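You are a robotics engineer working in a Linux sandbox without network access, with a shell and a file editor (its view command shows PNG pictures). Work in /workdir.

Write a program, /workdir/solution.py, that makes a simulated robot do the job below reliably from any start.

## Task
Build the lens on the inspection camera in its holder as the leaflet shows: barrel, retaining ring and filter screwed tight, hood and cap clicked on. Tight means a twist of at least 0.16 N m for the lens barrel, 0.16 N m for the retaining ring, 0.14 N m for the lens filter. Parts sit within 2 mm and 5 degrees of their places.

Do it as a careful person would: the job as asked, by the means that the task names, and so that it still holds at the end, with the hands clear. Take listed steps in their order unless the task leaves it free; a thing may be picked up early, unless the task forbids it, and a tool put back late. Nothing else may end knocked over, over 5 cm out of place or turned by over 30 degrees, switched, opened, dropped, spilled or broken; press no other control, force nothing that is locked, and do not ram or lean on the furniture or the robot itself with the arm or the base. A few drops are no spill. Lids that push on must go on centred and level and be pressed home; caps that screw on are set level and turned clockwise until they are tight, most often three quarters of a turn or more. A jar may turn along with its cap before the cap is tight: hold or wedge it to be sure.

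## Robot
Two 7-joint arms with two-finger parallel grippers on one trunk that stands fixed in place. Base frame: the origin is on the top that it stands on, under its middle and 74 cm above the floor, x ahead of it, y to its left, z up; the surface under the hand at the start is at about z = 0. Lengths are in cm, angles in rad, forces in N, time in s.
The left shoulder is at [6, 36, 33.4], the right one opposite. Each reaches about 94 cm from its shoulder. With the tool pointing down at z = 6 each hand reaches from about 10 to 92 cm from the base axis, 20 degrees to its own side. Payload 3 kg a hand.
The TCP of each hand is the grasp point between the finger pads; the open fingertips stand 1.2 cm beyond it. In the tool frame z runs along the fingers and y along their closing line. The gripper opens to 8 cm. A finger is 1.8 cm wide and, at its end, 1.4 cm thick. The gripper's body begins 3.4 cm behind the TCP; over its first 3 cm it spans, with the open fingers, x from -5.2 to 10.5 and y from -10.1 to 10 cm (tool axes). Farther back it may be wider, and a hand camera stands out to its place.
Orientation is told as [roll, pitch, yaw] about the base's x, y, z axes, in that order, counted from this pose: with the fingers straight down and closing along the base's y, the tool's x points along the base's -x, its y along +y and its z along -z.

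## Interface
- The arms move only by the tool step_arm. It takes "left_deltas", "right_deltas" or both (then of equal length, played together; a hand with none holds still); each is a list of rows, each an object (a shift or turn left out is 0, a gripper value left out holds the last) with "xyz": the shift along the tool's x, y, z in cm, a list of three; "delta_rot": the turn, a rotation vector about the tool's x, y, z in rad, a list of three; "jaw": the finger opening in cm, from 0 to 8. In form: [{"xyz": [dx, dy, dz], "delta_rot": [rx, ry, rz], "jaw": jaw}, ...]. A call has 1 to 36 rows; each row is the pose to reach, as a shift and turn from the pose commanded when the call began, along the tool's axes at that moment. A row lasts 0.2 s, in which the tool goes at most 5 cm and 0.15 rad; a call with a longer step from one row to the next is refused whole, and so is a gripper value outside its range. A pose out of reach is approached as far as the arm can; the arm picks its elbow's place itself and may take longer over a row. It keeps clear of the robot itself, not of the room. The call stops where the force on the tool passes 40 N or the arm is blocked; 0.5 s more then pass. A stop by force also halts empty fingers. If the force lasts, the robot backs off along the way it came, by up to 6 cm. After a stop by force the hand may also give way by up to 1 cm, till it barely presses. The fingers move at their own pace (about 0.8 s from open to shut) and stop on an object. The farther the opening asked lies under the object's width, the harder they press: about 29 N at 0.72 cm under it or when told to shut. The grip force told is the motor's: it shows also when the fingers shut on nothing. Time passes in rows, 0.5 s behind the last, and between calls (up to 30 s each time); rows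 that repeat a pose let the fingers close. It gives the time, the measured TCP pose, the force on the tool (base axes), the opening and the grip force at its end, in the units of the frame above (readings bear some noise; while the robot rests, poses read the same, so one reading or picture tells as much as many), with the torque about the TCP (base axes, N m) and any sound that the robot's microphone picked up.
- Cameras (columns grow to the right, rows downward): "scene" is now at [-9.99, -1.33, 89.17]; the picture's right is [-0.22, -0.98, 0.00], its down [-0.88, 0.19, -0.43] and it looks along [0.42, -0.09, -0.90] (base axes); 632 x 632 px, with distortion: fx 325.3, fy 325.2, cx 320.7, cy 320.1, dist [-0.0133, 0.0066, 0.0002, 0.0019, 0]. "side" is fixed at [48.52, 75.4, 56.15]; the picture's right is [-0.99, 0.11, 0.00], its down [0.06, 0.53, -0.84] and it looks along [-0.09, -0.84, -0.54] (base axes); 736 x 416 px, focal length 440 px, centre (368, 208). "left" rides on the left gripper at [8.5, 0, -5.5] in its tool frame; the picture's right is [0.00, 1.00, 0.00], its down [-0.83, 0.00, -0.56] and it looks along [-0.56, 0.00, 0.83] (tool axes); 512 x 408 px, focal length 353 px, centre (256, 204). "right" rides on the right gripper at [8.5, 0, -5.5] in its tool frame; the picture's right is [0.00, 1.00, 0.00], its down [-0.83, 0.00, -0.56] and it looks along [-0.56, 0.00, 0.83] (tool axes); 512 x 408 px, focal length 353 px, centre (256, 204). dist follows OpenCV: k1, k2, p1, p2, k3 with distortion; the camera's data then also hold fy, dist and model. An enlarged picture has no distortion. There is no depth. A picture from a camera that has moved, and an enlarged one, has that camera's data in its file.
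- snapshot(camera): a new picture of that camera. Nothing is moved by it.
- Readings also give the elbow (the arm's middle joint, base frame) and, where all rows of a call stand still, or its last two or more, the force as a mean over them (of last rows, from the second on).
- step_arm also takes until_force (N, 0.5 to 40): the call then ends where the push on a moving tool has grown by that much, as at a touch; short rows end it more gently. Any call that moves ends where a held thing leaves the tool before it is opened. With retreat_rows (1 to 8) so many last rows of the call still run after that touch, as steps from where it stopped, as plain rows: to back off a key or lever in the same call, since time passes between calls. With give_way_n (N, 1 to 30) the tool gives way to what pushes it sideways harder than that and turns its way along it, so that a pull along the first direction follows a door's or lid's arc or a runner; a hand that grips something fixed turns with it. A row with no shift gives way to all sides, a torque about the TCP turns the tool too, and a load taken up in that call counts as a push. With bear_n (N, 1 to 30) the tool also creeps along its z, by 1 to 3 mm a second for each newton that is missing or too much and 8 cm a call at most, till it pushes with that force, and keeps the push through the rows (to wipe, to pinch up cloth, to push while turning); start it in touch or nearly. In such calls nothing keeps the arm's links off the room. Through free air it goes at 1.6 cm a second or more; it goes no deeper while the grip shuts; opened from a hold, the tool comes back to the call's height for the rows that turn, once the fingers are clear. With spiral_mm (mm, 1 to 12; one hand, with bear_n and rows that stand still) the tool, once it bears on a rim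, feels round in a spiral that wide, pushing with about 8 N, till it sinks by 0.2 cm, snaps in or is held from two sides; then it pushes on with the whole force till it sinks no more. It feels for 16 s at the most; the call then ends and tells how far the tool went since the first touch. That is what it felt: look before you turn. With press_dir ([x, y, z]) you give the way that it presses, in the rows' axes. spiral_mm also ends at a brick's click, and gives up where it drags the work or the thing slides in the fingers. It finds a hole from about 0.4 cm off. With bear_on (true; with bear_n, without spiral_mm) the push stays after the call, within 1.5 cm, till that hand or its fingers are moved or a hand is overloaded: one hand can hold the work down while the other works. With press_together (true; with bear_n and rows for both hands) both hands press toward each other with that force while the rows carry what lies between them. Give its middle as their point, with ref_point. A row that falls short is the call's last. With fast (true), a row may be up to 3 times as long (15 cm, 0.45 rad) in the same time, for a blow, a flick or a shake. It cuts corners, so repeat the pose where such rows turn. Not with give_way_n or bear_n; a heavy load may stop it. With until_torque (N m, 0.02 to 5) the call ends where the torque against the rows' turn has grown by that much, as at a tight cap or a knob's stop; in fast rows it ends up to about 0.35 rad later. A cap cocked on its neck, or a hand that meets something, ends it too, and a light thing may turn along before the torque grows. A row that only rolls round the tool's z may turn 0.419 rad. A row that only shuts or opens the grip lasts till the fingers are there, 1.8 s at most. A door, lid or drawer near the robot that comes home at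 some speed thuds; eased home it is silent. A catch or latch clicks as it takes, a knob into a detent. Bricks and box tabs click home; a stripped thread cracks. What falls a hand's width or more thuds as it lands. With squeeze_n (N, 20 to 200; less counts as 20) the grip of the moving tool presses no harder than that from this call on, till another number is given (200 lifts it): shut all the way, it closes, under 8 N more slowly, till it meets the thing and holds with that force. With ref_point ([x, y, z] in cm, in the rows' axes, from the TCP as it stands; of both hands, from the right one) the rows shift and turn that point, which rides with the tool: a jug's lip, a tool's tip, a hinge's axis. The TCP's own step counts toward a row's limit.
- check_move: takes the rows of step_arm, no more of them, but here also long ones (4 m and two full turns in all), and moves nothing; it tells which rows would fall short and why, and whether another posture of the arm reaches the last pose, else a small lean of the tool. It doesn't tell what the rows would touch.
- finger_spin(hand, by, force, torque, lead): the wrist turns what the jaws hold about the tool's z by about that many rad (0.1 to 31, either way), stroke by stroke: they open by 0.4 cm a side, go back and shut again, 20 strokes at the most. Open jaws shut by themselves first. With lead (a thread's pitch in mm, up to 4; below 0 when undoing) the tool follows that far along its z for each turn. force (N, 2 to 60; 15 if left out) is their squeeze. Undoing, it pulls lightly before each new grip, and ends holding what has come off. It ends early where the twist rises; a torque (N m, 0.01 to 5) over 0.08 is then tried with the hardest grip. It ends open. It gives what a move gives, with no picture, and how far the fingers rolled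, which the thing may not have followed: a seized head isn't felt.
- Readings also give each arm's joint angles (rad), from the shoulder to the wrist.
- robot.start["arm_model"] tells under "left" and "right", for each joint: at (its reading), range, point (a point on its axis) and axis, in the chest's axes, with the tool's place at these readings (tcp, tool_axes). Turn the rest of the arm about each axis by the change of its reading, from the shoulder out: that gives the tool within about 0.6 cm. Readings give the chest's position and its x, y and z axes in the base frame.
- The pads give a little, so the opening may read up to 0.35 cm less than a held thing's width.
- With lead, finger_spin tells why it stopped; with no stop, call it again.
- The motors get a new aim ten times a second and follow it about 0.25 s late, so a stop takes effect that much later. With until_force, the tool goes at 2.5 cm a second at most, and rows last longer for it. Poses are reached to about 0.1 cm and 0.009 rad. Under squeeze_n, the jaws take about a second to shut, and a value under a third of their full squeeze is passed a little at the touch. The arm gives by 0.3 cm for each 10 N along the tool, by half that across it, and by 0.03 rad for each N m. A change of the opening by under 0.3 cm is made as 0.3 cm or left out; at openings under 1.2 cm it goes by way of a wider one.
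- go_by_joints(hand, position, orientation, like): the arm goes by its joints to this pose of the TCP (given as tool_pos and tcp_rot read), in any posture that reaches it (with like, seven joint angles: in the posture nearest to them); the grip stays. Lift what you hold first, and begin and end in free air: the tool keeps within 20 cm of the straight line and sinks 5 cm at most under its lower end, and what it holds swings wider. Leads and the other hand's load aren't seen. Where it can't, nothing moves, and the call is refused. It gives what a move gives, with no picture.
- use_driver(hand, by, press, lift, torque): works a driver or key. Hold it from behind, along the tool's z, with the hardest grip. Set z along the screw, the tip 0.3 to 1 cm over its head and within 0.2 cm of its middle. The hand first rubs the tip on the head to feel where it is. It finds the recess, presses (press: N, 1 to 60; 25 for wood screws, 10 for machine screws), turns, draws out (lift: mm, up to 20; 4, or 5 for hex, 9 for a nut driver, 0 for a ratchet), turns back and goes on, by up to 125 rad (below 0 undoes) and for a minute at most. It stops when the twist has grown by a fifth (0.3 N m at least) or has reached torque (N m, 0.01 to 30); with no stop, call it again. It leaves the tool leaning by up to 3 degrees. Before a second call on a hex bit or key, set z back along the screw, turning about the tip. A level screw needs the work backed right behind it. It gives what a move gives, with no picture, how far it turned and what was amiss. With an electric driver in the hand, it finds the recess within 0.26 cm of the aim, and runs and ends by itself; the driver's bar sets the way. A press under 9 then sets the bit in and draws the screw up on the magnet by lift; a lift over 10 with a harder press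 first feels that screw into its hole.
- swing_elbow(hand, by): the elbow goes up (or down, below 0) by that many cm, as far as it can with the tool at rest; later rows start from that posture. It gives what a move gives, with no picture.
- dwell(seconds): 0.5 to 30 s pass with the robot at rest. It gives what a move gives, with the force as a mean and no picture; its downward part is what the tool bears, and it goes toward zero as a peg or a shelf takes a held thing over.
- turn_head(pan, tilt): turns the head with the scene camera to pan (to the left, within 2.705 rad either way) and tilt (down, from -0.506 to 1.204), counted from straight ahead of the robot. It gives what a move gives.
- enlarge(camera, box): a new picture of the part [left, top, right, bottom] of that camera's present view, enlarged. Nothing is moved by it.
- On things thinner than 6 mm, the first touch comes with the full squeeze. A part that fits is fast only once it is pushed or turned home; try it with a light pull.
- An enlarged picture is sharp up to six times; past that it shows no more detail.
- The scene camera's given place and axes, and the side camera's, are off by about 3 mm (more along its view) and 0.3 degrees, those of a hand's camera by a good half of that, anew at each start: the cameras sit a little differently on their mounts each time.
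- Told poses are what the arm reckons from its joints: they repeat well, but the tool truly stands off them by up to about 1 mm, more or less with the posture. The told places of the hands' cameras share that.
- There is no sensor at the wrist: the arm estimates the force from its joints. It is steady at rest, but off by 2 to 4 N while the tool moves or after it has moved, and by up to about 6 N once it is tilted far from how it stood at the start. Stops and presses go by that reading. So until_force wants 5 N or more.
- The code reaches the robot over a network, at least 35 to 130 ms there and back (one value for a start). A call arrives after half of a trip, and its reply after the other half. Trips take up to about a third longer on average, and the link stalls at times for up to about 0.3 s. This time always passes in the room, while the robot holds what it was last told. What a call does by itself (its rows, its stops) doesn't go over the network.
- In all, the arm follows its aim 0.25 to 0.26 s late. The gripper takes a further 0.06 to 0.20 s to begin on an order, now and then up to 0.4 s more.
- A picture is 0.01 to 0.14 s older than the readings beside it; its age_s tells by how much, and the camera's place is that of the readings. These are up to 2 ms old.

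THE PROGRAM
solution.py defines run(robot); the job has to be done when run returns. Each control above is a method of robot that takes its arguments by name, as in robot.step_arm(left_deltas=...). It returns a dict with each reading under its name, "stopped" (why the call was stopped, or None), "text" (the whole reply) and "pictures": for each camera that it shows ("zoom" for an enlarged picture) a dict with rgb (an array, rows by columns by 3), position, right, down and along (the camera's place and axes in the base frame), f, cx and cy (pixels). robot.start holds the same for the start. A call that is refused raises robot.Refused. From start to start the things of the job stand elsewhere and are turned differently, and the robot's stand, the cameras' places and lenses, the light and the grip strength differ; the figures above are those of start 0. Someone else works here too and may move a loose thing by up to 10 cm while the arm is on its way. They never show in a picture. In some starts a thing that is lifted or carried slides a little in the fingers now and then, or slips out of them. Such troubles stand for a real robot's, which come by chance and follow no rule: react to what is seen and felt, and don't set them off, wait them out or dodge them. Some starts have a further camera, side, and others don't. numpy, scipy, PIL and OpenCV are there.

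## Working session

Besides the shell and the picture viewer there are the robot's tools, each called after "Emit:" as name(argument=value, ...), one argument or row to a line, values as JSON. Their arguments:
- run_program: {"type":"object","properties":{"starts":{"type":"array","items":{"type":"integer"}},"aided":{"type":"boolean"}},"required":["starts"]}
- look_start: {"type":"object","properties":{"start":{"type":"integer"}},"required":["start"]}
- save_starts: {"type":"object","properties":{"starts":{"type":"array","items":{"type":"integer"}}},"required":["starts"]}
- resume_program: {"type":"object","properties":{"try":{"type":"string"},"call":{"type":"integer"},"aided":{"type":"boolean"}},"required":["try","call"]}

Start 0 reads:
clock: 0.0
left_tool_pos: [64.74, 17.69, 29.66]
left_tcp_rot: [0.0, 0.0, 0.0]
left_ft_force: [0.0, 0.0, 0.0]
left_ft_torque: [0.0, 0.0, 0.0]
left_finger_gap: 8.0
left_grasp_force: 0.0
left_joint angles: [0.22, 0.232, 0.089, 1.859, -0.023, 1.051, 0.318]
left_elbow: [20.81, 32.01, 62.31]
right_tool_pos: [43.73, -37.43, 31.41]
right_tcp_rot: [-0.002, 0.002, 0.002]
right_ft_force: [0.0, 0.0, 0.0]
right_ft_torque: [0.0, 0.0, 0.0]
right_finger_gap: 8.0
right_grasp_force: 0.0
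right_joint angles: [-0.058, -0.506, 0.019, 2.625, 0.009, 1.025, -0.045]
right_elbow: [-2.09, -35.39, 65.01]
chest position: [-0.01, 0.02, 33.4]
chest axes: [[1.0, 0.0, 0.0], [0.0, 1.0, 0.0], [0.0, 0.0, 1.0]]
head pan, tilt: [-0.216, 1.122]
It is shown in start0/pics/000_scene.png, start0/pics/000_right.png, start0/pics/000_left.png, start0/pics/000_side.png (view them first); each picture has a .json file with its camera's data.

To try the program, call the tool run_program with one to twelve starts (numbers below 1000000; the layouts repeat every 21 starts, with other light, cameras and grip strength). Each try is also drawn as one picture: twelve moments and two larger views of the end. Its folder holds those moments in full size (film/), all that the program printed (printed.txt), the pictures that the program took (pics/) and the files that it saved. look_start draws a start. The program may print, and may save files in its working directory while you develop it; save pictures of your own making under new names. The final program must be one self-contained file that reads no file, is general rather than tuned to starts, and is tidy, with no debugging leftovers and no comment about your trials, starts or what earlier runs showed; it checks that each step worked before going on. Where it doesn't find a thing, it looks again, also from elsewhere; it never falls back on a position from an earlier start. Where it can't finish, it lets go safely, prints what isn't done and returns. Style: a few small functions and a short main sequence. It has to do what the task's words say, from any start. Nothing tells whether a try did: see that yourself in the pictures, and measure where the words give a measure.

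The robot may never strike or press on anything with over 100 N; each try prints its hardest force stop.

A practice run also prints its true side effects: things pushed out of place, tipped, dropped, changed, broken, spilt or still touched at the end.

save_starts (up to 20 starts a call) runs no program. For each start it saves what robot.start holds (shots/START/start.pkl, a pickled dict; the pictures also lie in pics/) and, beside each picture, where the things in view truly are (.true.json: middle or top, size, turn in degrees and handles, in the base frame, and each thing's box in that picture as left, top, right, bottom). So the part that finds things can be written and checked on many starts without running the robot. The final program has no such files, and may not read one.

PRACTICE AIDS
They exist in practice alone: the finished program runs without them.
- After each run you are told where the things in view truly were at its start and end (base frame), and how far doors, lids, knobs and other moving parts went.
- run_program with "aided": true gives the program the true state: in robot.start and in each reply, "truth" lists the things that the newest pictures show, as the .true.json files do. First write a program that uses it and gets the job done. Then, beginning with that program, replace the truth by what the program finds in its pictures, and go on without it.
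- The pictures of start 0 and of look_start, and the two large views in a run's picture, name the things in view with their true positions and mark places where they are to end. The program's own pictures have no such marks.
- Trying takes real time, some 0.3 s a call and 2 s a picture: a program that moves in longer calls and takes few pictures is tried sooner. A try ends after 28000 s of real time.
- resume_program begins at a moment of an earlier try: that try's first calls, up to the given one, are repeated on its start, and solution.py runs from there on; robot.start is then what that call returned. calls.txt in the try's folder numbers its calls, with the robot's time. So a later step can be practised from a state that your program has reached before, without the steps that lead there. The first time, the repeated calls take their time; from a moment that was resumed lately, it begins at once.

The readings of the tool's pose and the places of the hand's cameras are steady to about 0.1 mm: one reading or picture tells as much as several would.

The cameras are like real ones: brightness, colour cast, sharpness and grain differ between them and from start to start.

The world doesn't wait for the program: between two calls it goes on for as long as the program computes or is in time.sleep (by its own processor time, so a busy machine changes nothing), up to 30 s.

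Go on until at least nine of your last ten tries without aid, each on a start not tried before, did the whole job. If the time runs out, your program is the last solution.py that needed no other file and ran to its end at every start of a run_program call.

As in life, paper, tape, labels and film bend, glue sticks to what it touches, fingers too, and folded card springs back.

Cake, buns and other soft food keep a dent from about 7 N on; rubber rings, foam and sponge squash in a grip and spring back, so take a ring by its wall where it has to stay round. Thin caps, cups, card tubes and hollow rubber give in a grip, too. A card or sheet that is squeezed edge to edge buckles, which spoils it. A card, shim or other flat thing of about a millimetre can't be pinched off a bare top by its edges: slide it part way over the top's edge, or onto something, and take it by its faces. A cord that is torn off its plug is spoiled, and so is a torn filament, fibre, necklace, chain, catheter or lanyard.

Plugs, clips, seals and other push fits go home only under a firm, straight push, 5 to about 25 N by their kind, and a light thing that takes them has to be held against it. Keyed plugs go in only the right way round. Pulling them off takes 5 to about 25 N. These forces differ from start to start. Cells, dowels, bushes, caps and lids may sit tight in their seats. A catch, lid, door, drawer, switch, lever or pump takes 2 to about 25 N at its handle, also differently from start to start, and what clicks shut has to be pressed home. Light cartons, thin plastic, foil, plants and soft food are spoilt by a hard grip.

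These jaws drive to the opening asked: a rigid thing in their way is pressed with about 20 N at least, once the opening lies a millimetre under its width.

```bash
cd /workdir; ls -laR . | head -60; nproc; free -g; python3 -c "import numpy, scipy, cv2, PIL; print(numpy.__version__, scipy.__version__, cv2.__version__, PIL.__version__)"; python3 --version
```

```text
.:
total 16
drwxr-xr-x  4 agent agent 4096 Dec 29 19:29 .
drwxr-xr-x 22 root  root  4096 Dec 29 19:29 ..
drwxr-xr-x  2 agent agent 4096 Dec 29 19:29 pics
drwxr-xr-x  3 agent agent 4096 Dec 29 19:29 start0

./pics:
total 8
drwxr-xr-x 2 agent agent 4096 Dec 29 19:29 .
drwxr-xr-x 4 agent agent 4096 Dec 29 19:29 ..

./start0:
total 12
drwxr-xr-x 3 agent agent 4096 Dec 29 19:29 .
drwxr-xr-x 4 agent agent 4096 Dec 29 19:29 ..
drwxr-xr-x 2 agent agent 4096 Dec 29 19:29 pics

./start0/pics:
total 1516
drwxr-xr-x 2 agent agent   4096 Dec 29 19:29 .
drwxr-xr-x 3 agent agent   4096 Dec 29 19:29 ..
-rw-r--r-- 1 agent agent    192 Jan  1  1970 000_left.json
-rw-r--r-- 1 agent agent 249370 Jan  1  1970 000_left.png
-rw-r--r-- 1 agent agent    194 Jan  1  1970 000_right.json
-rw-r--r-- 1 agent agent 325968 Jan  1  1970 000_right.png
-rw-r--r-- 1 agent agent    274 Jan  1  1970 000_scene.json
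-rw-r--r-- 1 agent agent 521954 Jan  1  1970 000_scene.png
-rw-r--r-- 1 agent agent    193 Jan  1  1970 000_side.json
-rw-r--r-- 1 agent agent 423193 Jan  1  1970 000_side.png
2
               total        used        free      shared  buff/cache   available
Mem:               3           0           3           0           0           3
Swap:              0           0           0
2.3.5 1.16.1 4.12.0 12.3.0
Python 3.13.15
```

View /workdir/start0/pics/000_scene.png

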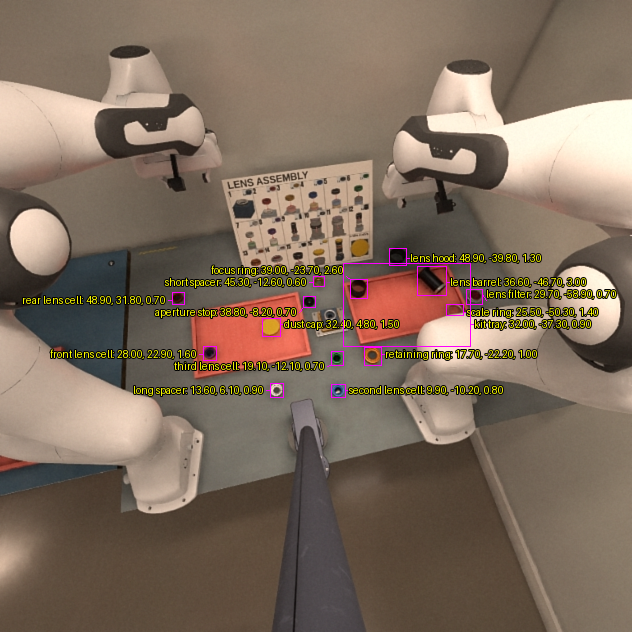

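View /workdir/start0/pics/000_right.png

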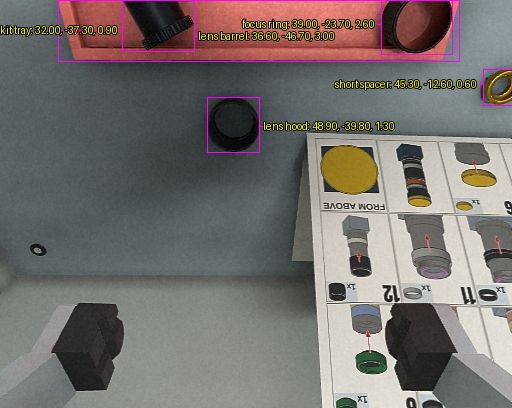

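View /workdir/start0/pics/000_left.png

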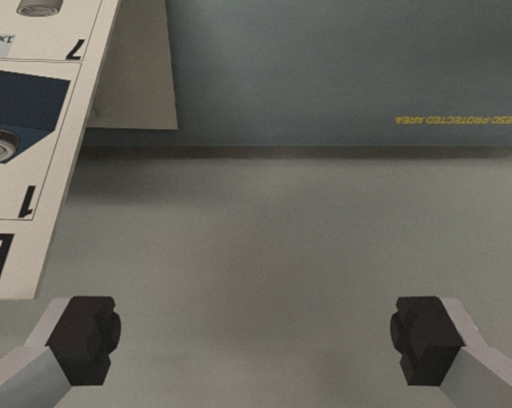

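View /workdir/start0/pics/000_side.png

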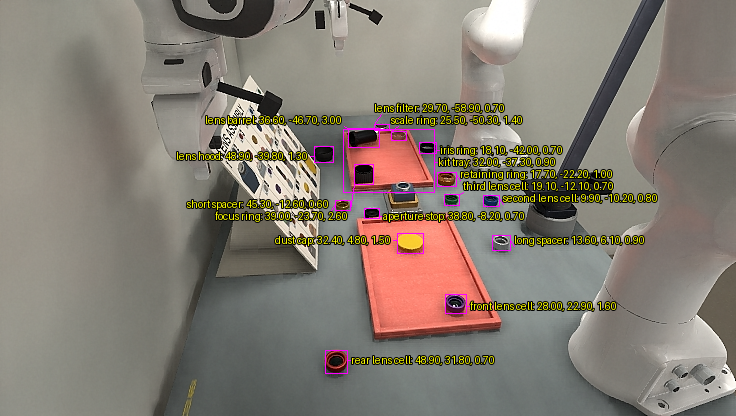

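Emit:
save_starts(
  starts=[0,1,2,3,4,5,6,7,8,9,10],
)

```text
shots/0: start.pkl, pics/000_scene.true.json, pics/000_right.true.json, pics/000_left.true.json, pics/000_side.true.json
shots/1: start.pkl, pics/000_scene.true.json, pics/000_right.true.json, pics/000_left.true.json, pics/000_side.true.json
shots/2: start.pkl, pics/000_scene.true.json, pics/000_right.true.json, pics/000_left.true.json, pics/000_side.true.json
shots/3: start.pkl, pics/000_scene.true.json, pics/000_right.true.json, pics/000_left.true.json, pics/000_side.true.json
shots/4: start.pkl, pics/000_scene.true.json, pics/000_right.true.json, pics/000_left.true.json, pics/000_side.true.json
shots/5: start.pkl, pics/000_scene.true.json, pics/000_right.true.json, pics/000_left.true.json, pics/000_side.true.json
shots/6: start.pkl, pics/000_scene.true.json, pics/000_right.true.json, pics/000_left.true.json, pics/000_side.true.json
shots/7: start.pkl, pics/000_scene.true.json, pics/000_right.true.json, pics/000_left.true.json, pics/000_side.true.json
shots/8: start.pkl, pics/000_scene.true.json, pics/000_right.true.json, pics/000_left.true.json, pics/000_side.true.json
shots/9: start.pkl, pics/000_scene.true.json, pics/000_right.true.json, pics/000_left.true.json, pics/000_side.true.json
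shots/10: start.pkl, pics/000_scene.true.json, pics/000_right.true.json, pics/000_left.true.json, pics/000_side.true.json
```

```bash
cd /workdir; cat start0/pics/*.json; ls -R shots | head -40
```

```text
{"position": [56.3, 17.71, 35.13], "right": [-0.0003, 1.0, 0.0013], "down": [0.8269, -0.0005, 0.5625], "along": [0.5625, 0.0012, -0.8269], "f": 353.0, "cx": 256.0, "cy": 204.0, "age_s": 0.045}{"position": [35.22, -37.37, 36.91], "right": [-0.0017, 1.0, -0.0008], "down": [0.8277, 0.0019, 0.5611], "along": [0.5611, 0.0003, -0.8277], "f": 353.0, "cx": 256.0, "cy": 204.0, "age_s": 0.021}{"position": [-9.99, -1.33, 89.17], "right": [-0.2155, -0.9765, 0.0], "down": [-0.8802, 0.1943, -0.4329], "along": [0.4228, -0.0933, -0.9014], "f": 325.3, "cx": 320.7, "cy": 320.1, "fy": 325.2, "dist": [-0.0133, 0.0066, 0.0002, 0.0019, 0], "model": "radial", "age_s": 0.034}{"position": [48.52, 75.4, 56.15], "right": [-0.9942, 0.1077, 0.0], "down": [0.0577, 0.5322, -0.8446], "along": [-0.091, -0.8397, -0.5353], "f": 439.9, "cx": 368.0, "cy": 208.0, "age_s": 0.032}shots:
0
1
10
2
3
4
5
6
7
8
9

shots/0:
pics
start.pkl

shots/0/pics:
000_left.json
000_left.png
000_left.true.json
000_right.json
000_right.png
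000_right.true.json
000_scene.json
000_scene.png
000_scene.true.json
000_side.json
000_side.png
000_side.true.json

shots/1:
pics
start.pkl

shots/1/pics:
000_left.json
000_left.png
000_left.true.json
000_right.json
```

Emit:
save_starts(
  starts=[11,12,13,14,15,16,17,18,19,20],
)

```text
shots/11: start.pkl, pics/000_scene.true.json, pics/000_right.true.json, pics/000_left.true.json, pics/000_side.true.json
shots/12: start.pkl, pics/000_scene.true.json, pics/000_right.true.json, pics/000_left.true.json, pics/000_side.true.json
shots/13: start.pkl, pics/000_scene.true.json, pics/000_right.true.json, pics/000_left.true.json, pics/000_side.true.json
shots/14: start.pkl, pics/000_scene.true.json, pics/000_right.true.json, pics/000_left.true.json, pics/000_side.true.json
shots/15: start.pkl, pics/000_scene.true.json, pics/000_right.true.json, pics/000_left.true.json, pics/000_side.true.json
shots/16: start.pkl, pics/000_scene.true.json, pics/000_right.true.json, pics/000_left.true.json, pics/000_side.true.json
shots/17: start.pkl, pics/000_scene.true.json, pics/000_right.true.json, pics/000_left.true.json, pics/000_side.true.json
shots/18: start.pkl, pics/000_scene.true.json, pics/000_right.true.json, pics/000_left.true.json, pics/000_side.true.json
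shots/19: start.pkl, pics/000_scene.true.json, pics/000_right.true.json, pics/000_left.true.json, pics/000_side.true.json
shots/20: start.pkl, pics/000_scene.true.json, pics/000_right.true.json, pics/000_left.true.json, pics/000_side.true.json
```

```bash
cd /workdir; cat shots/0/pics/000_scene.true.json; echo; cat shots/0/pics/000_side.true.json; echo; python3 -c "
import pickle
d=pickle.load(open('shots/0/start.pkl','rb'))
for k,v in d.items():
    if k=='pictures':
        for c,p in v.items(): print(c,{a:(b if a!='rgb' else b.shape) for a,b in p.items()})
    else: print(k,repr(v))
"
```

```text
{"time_s": 0.0, "things": [{"name": "rear lens cell", "centre": [48.9, 31.8, 0.7], "size": [3.4, 3.4, 1.4], "yaw": 146.0, "tilt": 0, "foot_top_z": [0.0, 1.4], "box": [172, 292, 184, 304]}, {"name": "short spacer", "centre": [45.3, -12.6, 0.6], "size": [3.4, 3.4, 1.2], "yaw": -172.0, "tilt": 0, "foot_top_z": [0.0, 1.2], "box": [313, 276, 324, 286]}, {"name": "second lens cell", "centre": [9.9, -10.2, 0.8], "size": [3.4, 3.4, 1.6], "yaw": -55.0, "tilt": 0, "foot_top_z": [0.0, 1.6], "box": [331, 384, 345, 397]}, {"name": "aperture stop", "centre": [38.8, -8.2, 0.7], "size": [3.4, 3.4, 1.3], "yaw": -129.0, "tilt": 0, "foot_top_z": [0.0, 1.3], "box": [303, 296, 315, 307]}, {"name": "third lens cell", "centre": [19.1, -12.1, 0.7], "size": [3.4, 3.4, 1.4], "yaw": -47.0, "tilt": 0, "foot_top_z": [0.0, 1.4], "box": [331, 351, 343, 365]}, {"name": "long spacer", "centre": [13.6, 6.1, 0.9], "size": [3.4, 3.4, 1.8], "yaw": 151.0, "tilt": 0, "foot_top_z": [0.0, 1.8], "box": [270, 383, 283, 397]}, {"name": "front lens cell", "centre": [28.0, 22.9, 1.6], "size": [3.4, 3.4, 1.6], "yaw": 147.0, "tilt": 0, "foot_top_z": [0.8, 2.4], "box": [203, 346, 216, 360]}, {"name": "iris ring", "centre":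 [18.1, -42.0, 0.7], "size": [4.7, 4.7, 1.4], "yaw": -3.0, "tilt": 0, "foot_top_z": [0.0, 1.4]}, {"name": "scale ring", "centre": [25.5, -50.3, 1.4], "size": [4.7, 4.7, 1.2], "yaw": -52.0, "tilt": 0, "foot_top_z": [0.8, 2.0], "box": [446, 304, 463, 315]}, {"name": "focus ring", "centre": [39.0, -23.7, 2.6], "size": [4.7, 4.7, 3.6], "yaw": 153.0, "tilt": 0, "foot_top_z": [0.8, 4.4], "box": [350, 279, 367, 298]}, {"name": "lens barrel", "centre": [36.6, -46.7, 3.0], "size": [4.7, 4.7, 8.2], "yaw": -155.0, "tilt": 93, "foot_top_z": [0.5, 5.6], "box": [417, 266, 446, 295]}, {"name": "retaining ring", "centre": [17.7, -22.2, 1.0], "size": [4.7, 4.7, 2.0], "yaw": -25.0, "tilt": 0, "foot_top_z": [0.0, 2.0], "box": [364, 347, 381, 365]}, {"name": "lens filter", "centre": [29.7, -58.9, 0.7], "size": [4.7, 4.7, 1.4], "yaw": -177.0, "tilt": 0, "foot_top_z": [0.0, 1.4], "box": [466, 289, 482, 304]}, {"name": "lens hood", "centre": [48.9, -39.8, 1.3], "size": [5.4, 5.4, 2.6], "yaw": 0.0, "tilt": 0, "foot_top_z": [0.0, 2.6], "box": [389, 248, 406, 265]}, {"name": "dust cap", "centre": [32.4, 4.8, 1.5], "size": [5.3, 5.3, 1.3], "yaw": 18.0, "tilt": 0, "foot_top_z": [0.8, 2.1], "box": [262, 318, 280, 336]}, {"name": "kit tray", "centre": [32.0, -37.3, 0.9], "size": [35.0, 21.0, 1.7], "yaw": -90.0, "tilt": 0, "foot_top_z": [0.0, 1.7], "box": [343, 263, 470, 346]}]}
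{"time_s": 0.0, "things": [{"name": "rear lens cell", "centre": [48.9, 31.8, 0.7], "size": [3.4, 3.4, 1.4], "yaw": 146.0, "tilt": 0, "foot_top_z": [0.0, 1.4], "box": [325, 350, 347, 373]}, {"name": "short spacer", "centre": [45.3, -12.6, 0.6], "size": [3.4, 3.4, 1.2], "yaw": -172.0, "tilt": 0, "foot_top_z": [0.0, 1.2], "box": [335, 200, 350, 210]}, {"name": "second lens cell", "centre": [9.9, -10.2, 0.8], "size": [3.4, 3.4, 1.6], "yaw": -55.0, "tilt": 0, "foot_top_z": [0.0, 1.6], "box": [483, 195, 499, 206]}, {"name": "aperture stop", "centre": [38.8, -8.2, 0.7], "size": [3.4, 3.4, 1.3], "yaw": -129.0, "tilt": 0, "foot_top_z": [0.0, 1.3], "box": [364, 208, 379, 218]}, {"name": "third lens cell", "centre": [19.1, -12.1, 0.7], "size": [3.4, 3.4, 1.4], "yaw": -47.0, "tilt": 0, "foot_top_z": [0.0, 1.4], "box": [444, 194, 459, 205]}, {"name": "long spacer", "centre": [13.6, 6.1, 0.9], "size": [3.4, 3.4, 1.8], "yaw": 151.0, "tilt": 0, "foot_top_z": [0.0, 1.8], "box": [492, 235, 510, 250]}, {"name": "front lens cell", "centre": [28.0, 22.9, 1.6], "size": [3.4, 3.4, 1.6], "yaw": 147.0, "tilt": 0, "foot_top_z": [0.8, 2.4], "box": [445, 294, 466, 313]}, {"name": "iris ring", "centre": [18.1, -42.0, 0.7], "size": [4.7, 4.7, 1.4], "yaw": -3.0, "tilt": 0, "foot_top_z": [0.0, 1.4], "box": [419, 142, 436, 153]}, {"name": "scale ring", "centre": [25.5, -50.3, 1.4], "size": [4.7, 4.7, 1.2], "yaw": -52.0, "tilt": 0, "foot_top_z": [0.8, 2.0], "box": [391, 131, 406, 140]}, {"name": "focus ring", "centre": [39.0, -23.7, 2.6], "size": [4.7, 4.7, 3.6], "yaw": 153.0, "tilt": 0, "foot_top_z": [0.8, 4.4], "box": [354, 164, 373, 184]}, {"name": "lens barrel", "centre": [36.6, -46.7, 3.0], "size": [4.7, 4.7, 8.2], "yaw": -155.0, "tilt": 93, "foot_top_z": [0.5, 5.6], "box": [348, 128, 379, 147]}, {"name":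 "retaining ring", "centre": [17.7, -22.2, 1.0], "size": [4.7, 4.7, 2.0], "yaw": -25.0, "tilt": 0, "foot_top_z": [0.0, 2.0], "box": [437, 172, 456, 186]}, {"name": "lens filter", "centre": [29.7, -58.9, 0.7], "size": [4.7, 4.7, 1.4], "yaw": -177.0, "tilt": 0, "foot_top_z": [0.0, 1.4], "box": [374, 124, 389, 130]}, {"name": "lens hood", "centre": [48.9, -39.8, 1.3], "size": [5.4, 5.4, 2.6], "yaw": 0.0, "tilt": 0, "foot_top_z": [0.0, 2.6], "box": [314, 146, 333, 162]}, {"name": "dust cap", "centre": [32.4, 4.8, 1.5], "size": [5.3, 5.3, 1.3], "yaw": 18.0, "tilt": 0, "foot_top_z": [0.8, 2.1], "box": [397, 233, 423, 253]}, {"name": "kit tray", "centre": [32.0, -37.3, 0.9], "size": [35.0, 21.0, 1.7], "yaw": -90.0, "tilt": 0, "foot_top_z": [0.0, 1.7], "box": [343, 129, 434, 192]}]}
stopped None
text 'clock: 0.0\nleft_tool_pos: [64.74, 17.69, 29.66]\nleft_tcp_rot: [0.0, 0.0, 0.0]\nleft_ft_force: [0.0, 0.0, 0.0]\nleft_ft_torque: [0.0, 0.0, 0.0]\nleft_finger_gap: 8.0\nleft_grasp_force: 0.0\nleft_joint angles: [0.22, 0.232, 0.089, 1.859, -0.023, 1.051, 0.318]\nleft_elbow: [20.81, 32.01, 62.31]\nright_tool_pos: [43.73, -37.43, 31.41]\nright_tcp_rot: [-0.002, 0.002, 0.002]\nright_ft_force: [0.0, 0.0, 0.0]\nright_ft_torque: [0.0, 0.0, 0.0]\nright_finger_gap: 8.0\nright_grasp_force: 0.0\nright_joint angles: [-0.058, -0.506, 0.019, 2.625, 0.009, 1.025, -0.045]\nright_elbow: [-2.09, -35.39, 65.01]\nchest position: [-0.01, 0.02, 33.4]\nchest axes: [[1.0, 0.0, 0.0], [0.0, 1.0, 0.0], [0.0, 0.0, 1.0]]\nhead pan, tilt: [-0.216, 1.122]'
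clock 0.0
left_tool_pos [64.74, 17.69, 29.66]
left_tcp_rot [0.0, 0.0, 0.0]
left_ft_force [0.0, 0.0, 0.0]
left_ft_torque [0.0, 0.0, 0.0]
left_finger_gap 8.0
left_grasp_force 0.0
left_joint angles [0.22, 0.232, 0.089, 1.859, -0.023, 1.051, 0.318]
left_elbow [20.81, 32.01, 62.31]
right_tool_pos [43.73, -37.43, 31.41]
right_tcp_rot [-0.002, 0.002, 0.002]
right_ft_force [0.0, 0.0, 0.0]
right_ft_torque [0.0, 0.0, 0.0]
right_finger_gap 8.0
right_grasp_force 0.0
right_joint angles [-0.058, -0.506, 0.019, 2.625, 0.009, 1.025, -0.045]
right_elbow [-2.09, -35.39, 65.01]
chest position [-0.01, 0.02, 33.4]
chest axes [[1.0, 0.0, 0.0], [0.0, 1.0, 0.0], [0.0, 0.0, 1.0]]
head pan, tilt [-0.216, 1.122]
scene {'position': array([-9.99, -1.33, 89.17]), 'right': array([-0.2155, -0.9765,  0.    ]), 'down': array([-0.8802,  0.1943, -0.4329]), 'along': array([ 0.4228, -0.0933, -0.9014]), 'f': 325.3, 'cx': 320.7, 'cy': 320.1, 'fy': 325.2, 'dist': array([-0.0133,  0.0066,  0.0002,  0.0019,  0.    ]), 'model': 'radial', 'age_s': 0.034, 'rgb': (632, 632, 3)}
right {'position': array([ 35.22, -37.37,  36.91]), 'right': array([-1.7e-03,  1.0e+00, -8.0e-04]), 'down': array([0.8277, 0.0019, 0.5611]), 'along': array([ 5.611e-01,  3.000e-04, -8.277e-01]), 'f': 353.0, 'cx': 256.0, 'cy': 204.0, 'age_s': 0.021, 'rgb': (408, 512, 3)}
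left {'position': array([56.3 , 17.71, 35.13]), 'right': array([-3.0e-04,  1.0e+00,  1.3e-03]), 'down': array([ 8.269e-01, -5.000e-04,  5.625e-01]), 'along': array([ 0.5625,  0.0012, -0.8269]), 'f': 353.0, 'cx': 256.0, 'cy': 204.0, 'age_s': 0.045, 'rgb': (408, 512, 3)}
side {'position': array([48.52, 75.4 , 56.15]), 'right': array([-0.9942,  0.1077,  0.    ]), 'down': array([ 0.0577,  0.5322, -0.8446]), 'along': array([-0.091 , -0.8397, -0.5353]), 'f': 439.9, 'cx': 368.0, 'cy': 208.0, 'age_s': 0.032, 'rgb': (416, 736, 3)}
arm_model {'left': {'at': [0.21921, 0.23248, 0.08884, 1.8586, -0.02356, 1.05104, 0.31695], 'range': [[-2.86234, 2.86234], [-1.72788, 1.72788], [-2.86234, 2.86234], [0.10472, 3.03687], [-2.86234, 2.86234], [-0.57596, 3.12414], [-3.64774, 2.07694]], 'point': [[6.0, 36.0, 0.0], [6.0, 36.0, 0.0], [13.11, 34.42, 30.75], [20.75, 31.96, 28.86], [56.37, 20.46, 16.96], [56.37, 20.46, 16.96], [64.74, 17.72, 6.27]], 'axis': [[0.0, 0.0, -1.0], [0.2175, 0.9761, 0.0], [-0.2249, 0.0501, -0.9731], [0.3009, 0.9534, -0.0205], [-0.8248, 0.271, 0.4963], [0.3121, 0.95, 0.0], [-0.0005, 0.0002, 1.0]], 'slides': [False, False, False, False, False, False, False], 'tcp': [64.74, 17.71, -3.73], 'tool_axes': [[-1.0, 0.0004, -0.0005], [0.0004, 1.0, -0.0002], [0.0005, -0.0002, -1.0]]}, 'right': {'at': [-0.05707, -0.50684, 0.01937, 2.62498, 0.00855, 1.02433, -0.04538], 'range': [[-2.86234, 2.86234], [-1.72788, 1.72788], [-2.86234, 2.86234], [0.10472, 3.03687], [-2.86234, 2.86234], [-0.57596, 3.12414], [-3.64774, 2.07694]], 'point': [[6.0, -36.0, 0.0], [6.0, -36.0, 0.0], [-9.31, -35.13, 27.63], [-2.1, -35.38, 31.64], [34.94, -36.98, 18.69], [34.94, -36.98, 18.69], [43.72, -37.4, 7.98]], 'axis': [[0.0, 0.0, 1.0], [0.057, 0.9984, 0.0], [-0.4846, 0.0276, 0.8743], [0.04, 0.9992, -0.0094],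 [0.8529, -0.0391, -0.5206], [0.0445, 0.999, -0.0021], [-0.0012, -0.002, -1.0]], 'slides': [False, False, False, False, False, False, False], 'tcp': [43.71, -37.42, -2.02], 'tool_axes': [[-1.0, -0.0009, 0.0012], [-0.0009, 1.0, -0.002], [-0.0012, -0.002, -1.0]]}}
```

```bash
cd /workdir; mkdir -p dev out; cat > dev/mont.py <<'E'
import sys, cv2, numpy as np
def mont(files, cols, out, scale=1.0, labels=None):
    ims=[cv2.imread(f) if isinstance(f,str) else f for f in files]
    ims=[cv2.resize(i,None,fx=scale,fy=scale,interpolation=cv2.INTER_AREA if scale<1 else cv2.INTER_CUBIC) for i in ims]
    h=max(i.shape[0] for i in ims); w=max(i.shape[1] for i in ims)
    rows=(len(ims)+cols-1)//cols
    M=np.zeros((rows*h,cols*w,3),np.uint8)
    for k,i in enumerate(ims):
        r,c=divmod(k,cols); M[r*h:r*h+i.shape[0],c*w:c*w+i.shape[1]]=i
        if labels: cv2.putText(M,str(labels[k]),(c*w+4,r*h+16),0,0.5,(0,255,255),1,cv2.LINE_AA)
    cv2.imwrite(out,M)
if __name__=='__main__':
    mont(sys.argv[4:],int(sys.argv[1]),sys.argv[3],float(sys.argv[2]),[f.split('/')[-1] for f in sys.argv[4:]])
E
python3 - <<'E'
import sys; sys.path.insert(0,'dev')
from mont import mont
import cv2
for a in range(0,21,6):
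    ids=list(range(a,min(a+6,21)))
    mont([f'shots/{i}/pics/000_scene.png' for i in ids],3,f'out/sc{a}.png',1.0,ids)
import json,pickle
for i in range(21):
    d=pickle.load(open(f'shots/{i}/start.pkl','rb'))
    th={}
    for c in d['pictures']:
        for t in json.load(open(f'shots/{i}/pics/000_{c}.true.json'))['things']: th[t['name']]=t
    print(i,list(d['pictures']),d['head pan, tilt'],d['pictures']['scene']['position'],d['pictures']['scene']['f'],d['left_tool_pos'],d['right_tool_pos'],len(th))
    print('   ',' | '.join(f"{n} {t['centre']} t{t['tilt']}" for n,t in th.items()))
E
```

```text
0 ['scene', 'right', 'left', 'side'] [-0.216, 1.122] [-9.99 -1.33 89.17] 325.3 [64.74, 17.69, 29.66] [43.73, -37.43, 31.41] 16
    rear lens cell [48.9, 31.8, 0.7] t0 | short spacer [45.3, -12.6, 0.6] t0 | second lens cell [9.9, -10.2, 0.8] t0 | aperture stop [38.8, -8.2, 0.7] t0 | third lens cell [19.1, -12.1, 0.7] t0 | long spacer [13.6, 6.1, 0.9] t0 | front lens cell [28.0, 22.9, 1.6] t0 | iris ring [18.1, -42.0, 0.7] t0 | scale ring [25.5, -50.3, 1.4] t0 | focus ring [39.0, -23.7, 2.6] t0 | lens barrel [36.6, -46.7, 3.0] t93 | retaining ring [17.7, -22.2, 1.0] t0 | lens filter [29.7, -58.9, 0.7] t0 | lens hood [48.9, -39.8, 1.3] t0 | dust cap [32.4, 4.8, 1.5] t0 | kit tray [32.0, -37.3, 0.9] t0Traceback (most recent call last):
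  File "<stdin>", line 13, in <module>
KeyError: 'head pan, tilt'
```

```bash
cd /workdir; python3 - <<'E'
import json,pickle
for i in range(21):
    d=pickle.load(open(f'shots/{i}/start.pkl','rb'))
    th={}
    for c in d['pictures']:
        for t in json.load(open(f'shots/{i}/pics/000_{c}.true.json'))['things']: th[t['name']]=t
    print(i,list(d['pictures']),d.get('head pan, tilt'),d['pictures']['scene']['position'],d['pictures']['scene']['f'],d['left_tool_pos'],d['right_tool_pos'],d['chest position'],len(th))
    print('   ',' | '.join(f"{n.replace('lens ','')} {t['centre']}"+(f" t{t['tilt']}" if t['tilt'] else '') for n,t in th.items()))
E
```

```text
0 ['scene', 'right', 'left', 'side'] [-0.216, 1.122] [-9.99 -1.33 89.17] 325.3 [64.74, 17.69, 29.66] [43.73, -37.43, 31.41] [-0.01, 0.02, 33.4] 16
    rear cell [48.9, 31.8, 0.7] | short spacer [45.3, -12.6, 0.6] | second cell [9.9, -10.2, 0.8] | aperture stop [38.8, -8.2, 0.7] | third cell [19.1, -12.1, 0.7] | long spacer [13.6, 6.1, 0.9] | front cell [28.0, 22.9, 1.6] | iris ring [18.1, -42.0, 0.7] | scale ring [25.5, -50.3, 1.4] | focus ring [39.0, -23.7, 2.6] | barrel [36.6, -46.7, 3.0] t93 | retaining ring [17.7, -22.2, 1.0] | filter [29.7, -58.9, 0.7] | hood [48.9, -39.8, 1.3] | dust cap [32.4, 4.8, 1.5] | kit tray [32.0, -37.3, 0.9]
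1 ['scene', 'right', 'left', 'side'] None [32.17 75.95 86.95] 640.1 [54.06, 39.93, 26.15] [69.52, -36.05, 26.03] [0.01, 0.0, 33.39] 16
    rear cell [47.2, 43.5, 0.7] | short spacer [34.3, 26.7, 1.4] | second cell [44.4, 10.9, 0.8] | aperture stop [18.5, 10.9, 0.7] | third cell [45.1, 24.8, 0.7] | long spacer [38.7, 41.2, 1.7] | front cell [12.2, 15.7, 0.8] | iris ring [29.0, -16.6, 1.5] | scale ring [26.0, -40.4, 0.6] | focus ring [43.0, 2.7, 1.8] | barrel [8.2, -22.1, 2.2] t93 | retaining ring [29.1, -27.0, 1.8] | filter [16.5, -24.0, 0.7] | hood [37.7, -10.4, 2.1] | dust cap [27.3, 38.9, 1.5] | kit tray [32.0, 31.2, 0.9]
2 ['scene', 'right', 'left', 'side'] None [22.53 75.52 84.04] 705.6 [47.5, 47.48, 28.76] [48.52, -0.21, 31.37] [-0.0, 0.01, 33.4] 16
    rear cell [35.4, 19.1, 1.5] | short spacer [18.0, 32.8, 0.6] | second cell [31.0, 44.4, 1.6] | aperture stop [36.3, 32.6, 1.5] | third cell [29.5, 51.7, 0.7] | long spacer [50.6, 35.7, 0.9] | front cell [30.0, 31.6, 1.6] | iris ring [14.1, -20.8, 0.7] | scale ring [36.0, -29.9, 1.4] | focus ring [30.1, -3.6, 2.6] | barrel [40.6, -7.0, 3.0] t93 | retaining ring [27.2, -12.0, 1.8] | filter [19.9, 6.5, 0.7] | hood [26.6, -31.3, 2.1] | dust cap [40.9, 8.4, 0.7] | leaflet [58.3, 1.1, 13.3]
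3 ['scene', 'right', 'left', 'side'] [0.009, 1.114] [-9.710e+00  5.000e-02  8.908e+01] 311.7 [45.91, 32.01, 30.73] [52.69, -13.05, 34.65] [-0.01, -0.02, 33.4] 16
    rear cell [50.2, 36.2, 0.7] | short spacer [43.3, 5.2, 0.6] | second cell [18.7, 5.4, 0.8] | aperture stop [40.8, 50.2, 0.7] | third cell [25.6, 36.5, 1.5] | long spacer [26.8, 21.1, 1.7] | front cell [35.5, 19.8, 1.6] | iris ring [26.1, -15.0, 1.5] | scale ring [8.3, -20.7, 0.6] | focus ring [37.3, -41.2, 1.8] | barrel [38.3, -29.3, 3.0] t93 | retaining ring [35.4, -8.4, 1.8] | filter [30.3, -24.4, 1.5] | hood [37.9, -19.0, 2.1] | dust cap [18.8, 20.8, 0.7] | leaflet [59.2, 3.0, 13.3]
4 ['scene', 'right', 'left', 'side'] None [12.17 81.71 67.1 ] 638.0 [48.77, 27.51, 28.78] [45.52, -16.65, 25.95] [0.0, -0.01, 33.4] 16
    rear cell [28.6, 42.8, 0.7] | short spacer [24.8, 18.7, 1.4] | second cell [55.3, 30.4, 0.8] | aperture stop [55.6, 24.0, 0.7] | third cell [40.3, -4.5, 0.7] | long spacer [7.8, 11.0, 0.9] | front cell [31.3, 21.2, 1.6] | iris ring [12.5, -11.8, 0.7] | scale ring [41.3, -50.3, 0.6] | focus ring [37.5, -33.0, 2.6] | barrel [50.9, -30.8, 2.2] t93 | retaining ring [30.5, -14.5, 1.8] | filter [27.2, -28.6, 1.5] | hood [21.4, -4.1, 1.3] | dust cap [38.6, 8.5, 1.5] | leaflet [57.9, -2.6, 13.3]
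5 ['scene', 'right', 'left', 'side'] None [34.15 90.69 69.49] 635.2 [56.05, 36.21, 35.75] [47.66, -8.92, 25.98] [-0.0, 0.01, 33.4] 16
    rear cell [30.3, 27.6, 1.5] | short spacer [47.7, 39.4, 0.6] | second cell [36.2, 54.5, 0.8] | aperture stop [38.2, 4.6, 0.7] | third cell [21.1, 26.0, 1.5] | long spacer [22.7, 44.7, 1.7] | front cell [40.1, 25.1, 0.8] | iris ring [31.8, -20.8, 1.5] | scale ring [14.0, -11.8, 0.6] | focus ring [31.7, -8.0, 2.6] | barrel [35.3, -39.6, 2.2] t93 | retaining ring [11.1, 12.7, 1.0] | filter [22.7, -4.6, 1.5] | hood [44.9, -24.3, 1.3] | dust cap [10.5, 21.3, 0.7] | leaflet [54.6, 8.0, 13.3]
6 ['scene', 'right', 'left', 'side'] None [11.91 78.79 78.84] 625.9 [40.75, 44.56, 36.37] [62.99, -8.16, 26.44] [0.0, -0.0, 33.39] 16
    rear cell [41.7, 51.6, 0.7] | short spacer [49.6, 38.2, 0.6] | second cell [36.9, 27.8, 1.6] | aperture stop [45.2, 23.7, 0.7] | third cell [10.5, 9.6, 0.7] | long spacer [19.6, 43.6, 0.9] | front cell [26.1, 22.4, 1.6] | iris ring [7.9, -18.8, 0.7] | scale ring [39.7, -31.7, 1.4] | focus ring [37.8, -22.0, 2.6] | barrel [39.2, -6.7, 3.0] t93 | retaining ring [43.3, 5.4, 1.0] | filter [31.7, -5.7, 1.5] | hood [18.2, -8.2, 1.3] | dust cap [20.8, 8.6, 0.7] | leaflet [59.5, -1.1, 13.3]
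7 ['scene', 'right', 'left', 'side'] None [29.95 74.88 80.72] 669.3 [49.46, 26.13, 27.4] [50.66, -23.84, 26.75] [-0.01, -0.02, 33.41] 16
    rear cell [19.7, 27.7, 0.7] | short spacer [42.0, 0.8, 0.6] | second cell [39.4, 23.0, 1.6] | aperture stop [44.1, 39.2, 0.7] | third cell [34.9, 16.6, 1.5] | long spacer [27.9, 43.5, 0.9] | front cell [28.4, 9.7, 1.6] | iris ring [28.6, -28.9, 1.5] | scale ring [25.4, -47.3, 0.6] | focus ring [34.1, -39.7, 2.6] | barrel [38.7, -51.0, 2.2] t93 | retaining ring [19.9, -2.1, 1.0] | filter [15.4, -26.1, 0.7] | hood [37.8, -19.8, 2.1] | dust cap [8.4, 9.4, 0.7] | leaflet [59.3, -12.8, 13.3]
8 ['scene', 'right', 'left', 'side'] None [ 61.06  59.71 123.51] 836.8 [53.73, 9.57, 33.38] [41.28, -30.51, 26.77] [-0.02, -0.0, 33.4] 16
    rear cell [48.5, 10.7, 0.7] | short spacer [9.6, 2.1, 0.6] | second cell [28.9, 4.3, 1.6] | aperture stop [34.7, 34.6, 0.7] | third cell [9.4, 14.1, 0.7] | long spacer [36.3, 16.3, 1.7] | front cell [24.5, 13.1, 1.6] | iris ring [31.3, -34.7, 1.5] | scale ring [31.3, -52.7, 1.4] | focus ring [40.5, -46.7, 2.6] | barrel [14.7, -47.5, 2.2] t93 | retaining ring [20.2, -10.0, 1.0] | filter [33.2, -43.6, 1.5] | hood [40.9, -31.7, 2.1] | dust cap [36.2, 0.4, 1.5] | kit tray [34.8, -40.7, 0.9]
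9 ['scene', 'right', 'left', 'side'] None [ 43.19  82.33 121.94] 833.5 [47.33, 29.92, 27.72] [67.53, -17.9, 36.5] [-0.0, 0.02, 33.4] 16
    rear cell [46.4, 8.0, 0.7] | short spacer [44.9, 42.3, 1.4] | second cell [17.7, 42.2, 0.8] | aperture stop [28.3, 32.2, 1.5] | third cell [33.8, 42.4, 1.5] | long spacer [34.3, 17.3, 1.7] | front cell [47.6, 30.1, 0.8] | iris ring [19.0, -2.0, 0.7] | scale ring [27.8, -29.0, 1.4] | focus ring [36.2, -26.1, 2.6] | barrel [28.9, -40.8, 2.2] t93 | retaining ring [13.0, -14.7, 1.0] | filter [47.2, -23.0, 0.7] | hood [37.8, -7.5, 2.1] | dust cap [18.5, 7.3, 0.7] | kit tray [35.1, 30.7, 0.9]
10 ['scene', 'right', 'left', 'side'] None [13.48 78.21 69.55] 412.2 [60.75, 27.56, 32.42] [53.45, -22.93, 31.47] [0.02, -0.01, 33.41] 16
    rear cell [32.2, 7.5, 1.5] | short spacer [26.2, 11.8, 1.4] | second cell [24.8, 25.3, 1.6] | aperture stop [5.8, 23.2, 0.7] | third cell [39.3, -5.6, 0.7] | long spacer [29.6, 18.2, 1.7] | front cell [19.6, 14.3, 0.8] | iris ring [18.1, -3.8, 0.7] | scale ring [37.3, -21.9, 1.4] | focus ring [36.6, -14.5, 2.6] | barrel [20.6, -48.3, 2.2] t93 | retaining ring [25.7, -23.1, 1.8] | filter [28.9, -37.5, 1.5] | hood [16.2, -12.4, 1.3] | dust cap [48.5, 33.4, 0.7] | leaflet [55.1, 0.2, 13.3]
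11 ['scene', 'right', 'left', 'side'] None [ 1.85 71.64 69.96] 681.9 [48.59, 37.38, 31.54] [57.53, -14.5, 31.45] [-0.01, -0.01, 33.41] 16
    rear cell [30.1, 39.6, 0.7] | short spacer [22.9, -4.9, 0.6] | second cell [24.6, 34.5, 1.6] | aperture stop [35.9, 19.6, 1.5] | third cell [39.1, 27.6, 1.5] | long spacer [5.0, 14.3, 0.9] | front cell [50.2, 32.1, 0.8] | iris ring [21.5, -24.6, 0.7] | scale ring [31.7, -44.8, 1.4] | focus ring [40.1, -17.7, 2.6] | barrel [39.9, -27.3, 3.0] t93 | retaining ring [29.8, -23.9, 1.8] | filter [22.7, -37.4, 0.7] | hood [39.9, -3.8, 1.3] | dust cap [30.1, 11.0, 1.5] | leaflet [60.5, -10.5, 13.3]
12 ['scene', 'right', 'left', 'side'] None [ 59.16 107.98 152.34] 836.8 [44.64, 52.2, 32.32] [54.89, -1.12, 35.3] [0.02, 0.01, 33.38] 16
    rear cell [33.6, 34.5, 1.5] | short spacer [9.5, 21.4, 0.6] | second cell [25.5, 52.6, 0.8] | aperture stop [49.7, 35.4, 0.7] | third cell [26.6, 40.2, 1.5] | long spacer [48.8, 47.4, 0.9] | front cell [25.2, 32.6, 1.6] | iris ring [40.7, 8.7, 0.7] | scale ring [34.7, -15.8, 1.4] | focus ring [25.0, -5.2, 2.6] | barrel [36.3, -29.3, 2.9] t92 | retaining ring [48.3, -19.7, 1.0] | filter [11.3, -20.8, 0.7] | hood [36.8, -7.9, 2.1] | dust cap [14.8, 4.9, 0.7] | leaflet [57.4, 8.1, 13.3]
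13 ['scene', 'right', 'left', 'side'] None [21.59 91.81 68.39] 646.0 [42.03, 52.59, 36.04] [56.66, 8.87, 32.82] [0.03, 0.01, 33.41] 16
    rear cell [24.4, 42.0, 1.5] | short spacer [42.9, 10.7, 0.6] | second cell [33.3, 54.3, 0.8] | aperture stop [24.5, 33.3, 1.5] | third cell [22.1, 11.0, 0.7] | long spacer [32.4, 41.5, 1.7] | front cell [44.3, 23.0, 0.8] | iris ring [17.1, -4.4, 0.7] | scale ring [54.3, -18.4, 0.6] | focus ring [16.5, 3.9, 1.8] | barrel [30.1, -22.2, 3.0] t93 | retaining ring [24.5, -41.3, 1.0] | filter [8.4, -15.2, 0.7] | hood [38.1, -9.2, 2.1] | dust cap [26.6, 20.1, 1.5] | leaflet [60.4, 14.3, 13.3]
14 ['scene', 'right', 'left', 'side'] None [39.94 74.51 82.46] 670.9 [53.09, 17.05, 33.02] [53.04, -26.29, 29.94] [0.0, -0.02, 33.41] 16
    rear cell [39.2, 26.1, 1.5] | short spacer [5.6, 18.1, 0.6] | second cell [25.2, 13.9, 1.6] | aperture stop [17.9, -6.4, 0.7] | third cell [26.3, 45.3, 0.7] | long spacer [47.2, 28.1, 0.9] | front cell [34.3, 16.7, 1.6] | iris ring [18.8, -44.1, 0.7] | scale ring [49.3, -37.6, 0.6] | focus ring [40.5, -0.9, 1.8] | barrel [15.5, -19.6, 2.1] t92 | retaining ring [10.3, -16.7, 1.0] | filter [26.7, -36.5, 1.5] | hood [38.9, -18.8, 2.1] | dust cap [36.5, 32.8, 1.5] | leaflet [60.2, -1.7, 13.3]
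15 ['scene', 'right', 'left', 'side'] None [37.71 70.64 73.06] 418.2 [63.71, 23.72, 33.11] [56.44, -35.75, 30.81] [0.01, -0.0, 33.38] 16
    rear cell [37.9, 18.7, 1.5] | short spacer [26.8, -2.5, 1.4] | second cell [46.9, 29.1, 0.8] | aperture stop [46.1, 4.6, 0.7] | third cell [17.0, -8.5, 0.7] | long spacer [26.6, 21.8, 1.7] | front cell [8.6, 19.9, 0.8] | iris ring [47.1, -36.6, 0.7] | scale ring [35.9, -62.1, 0.6] | focus ring [41.4, -11.8, 1.8] | barrel [17.4, -21.0, 2.2] t93 | retaining ring [32.2, -41.9, 1.8] | filter [52.0, -47.4, 0.7] | hood [25.6, -32.0, 2.1] | dust cap [12.9, 3.1, 0.7] | leaflet [60.6, -7.6, 13.3]
16 ['scene', 'right', 'left', 'side'] None [29.71 80.76 90.71] 762.4 [53.17, 17.56, 26.92] [47.66, -28.26, 35.22] [0.0, 0.0, 33.4] 16
    rear cell [43.6, 1.1, 0.7] | short spacer [34.5, 30.4, 1.4] | second cell [26.7, 40.3, 1.6] | aperture stop [41.7, 8.4, 0.7] | third cell [22.0, 31.1, 1.5] | long spacer [53.7, 26.5, 0.9] | front cell [13.9, 5.0, 0.8] | iris ring [23.2, -17.2, 1.5] | scale ring [12.6, -11.6, 0.6] | focus ring [33.3, -28.3, 2.6] | barrel [55.2, -29.8, 2.2] t93 | retaining ring [20.9, 5.7, 1.0] | filter [31.3, -5.7, 1.5] | hood [30.2, -13.2, 2.1] | dust cap [33.7, 46.9, 1.5] | leaflet [58.5, -1.2, 13.3]
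17 ['scene', 'right', 'left', 'side'] None [44.38 70.26 80.16] 785.8 [58.45, 35.23, 29.39] [47.88, -18.65, 36.12] [0.01, 0.0, 33.42] 16
    rear cell [35.6, 36.8, 0.7] | short spacer [19.4, -11.8, 0.6] | second cell [27.1, 29.8, 1.6] | aperture stop [48.9, 24.3, 0.7] | third cell [24.1, -5.9, 0.7] | long spacer [25.6, 20.9, 1.7] | front cell [14.0, 14.9, 0.8] | iris ring [27.3, -53.1, 0.7] | scale ring [10.0, -20.8, 0.6] | focus ring [44.1, -8.8, 1.8] | barrel [41.7, -41.6, 3.0] t93 | retaining ring [30.6, -30.1, 1.8] | filter [28.3, -39.5, 1.5] | hood [39.5, -23.3, 2.1] | dust cap [32.5, 4.1, 1.5] | leaflet [60.5, -7.2, 13.3]
18 ['scene', 'right', 'left', 'side'] None [ 40.88 101.59 108.61] 836.8 [56.31, 22.61, 32.31] [58.23, -23.62, 28.22] [0.01, -0.01, 33.4] 16
    rear cell [24.3, 25.7, 1.5] | short spacer [32.7, 26.0, 1.4] | second cell [31.4, 49.4, 0.8] | aperture stop [33.8, 31.9, 1.5] | third cell [13.6, 20.8, 0.7] | long spacer [48.3, 29.2, 0.9] | front cell [17.2, 8.4, 0.8] | iris ring [38.4, -45.9, 0.7] | scale ring [39.1, -9.9, 1.4] | focus ring [36.8, -30.6, 2.6] | barrel [14.5, -5.4, 2.2] t93 | retaining ring [40.4, -1.8, 1.0] | filter [25.5, -33.7, 1.5] | hood [45.6, -38.0, 1.3] | dust cap [36.2, 15.4, 1.5] | leaflet [56.2, -7.2, 13.3]
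19 ['scene', 'right', 'left', 'side'] None [ 60.71  45.7  101.96] 667.5 [45.08, 28.45, 32.02] [53.95, -14.87, 30.47] [0.01, 0.02, 33.39] 16
    rear cell [37.3, 2.2, 0.7] | short spacer [36.3, 17.8, 1.4] | second cell [44.9, 47.8, 0.8] | aperture stop [18.5, 28.3, 0.7] | third cell [44.3, 29.5, 0.7] | long spacer [44.3, 20.2, 0.9] | front cell [54.9, 35.3, 0.8] | iris ring [45.6, 0.4, 0.7] | scale ring [25.6, -19.7, 1.4] | focus ring [51.0, -19.2, 1.8] | barrel [37.8, -46.2, 2.2] t93 | retaining ring [14.5, -0.1, 1.0] | filter [15.6, -17.2, 0.7] | hood [28.9, -32.4, 2.1] | dust cap [26.7, 29.3, 1.5] | leaflet [60.5, 7.4, 13.3]
20 ['scene', 'right', 'left', 'side'] [-0.136, 1.134] [-9.98 -0.82 89.11] 248.5 [55.77, 26.99, 26.96] [53.98, -14.81, 28.14] [-0.01, -0.02, 33.39] 16
    rear cell [43.6, 15.5, 0.7] | short spacer [14.6, 26.0, 0.6] | second cell [23.0, 36.4, 0.8] | aperture stop [25.8, 16.1, 1.5] | third cell [41.8, 34.9, 0.7] | long spacer [24.8, 23.7, 1.7] | front cell [19.6, 12.7, 1.6] | iris ring [23.4, -35.2, 1.5] | scale ring [29.4, -58.6, 0.6] | focus ring [23.4, -22.3, 2.6] | barrel [47.2, -42.2, 2.2] t93 | retaining ring [14.3, -9.0, 1.0] | filter [35.5, -7.0, 0.7] | hood [29.0, -43.9, 2.1] | dust cap [31.2, 5.4, 1.5] | leaflet [52.0, -14.5, 13.3]
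```

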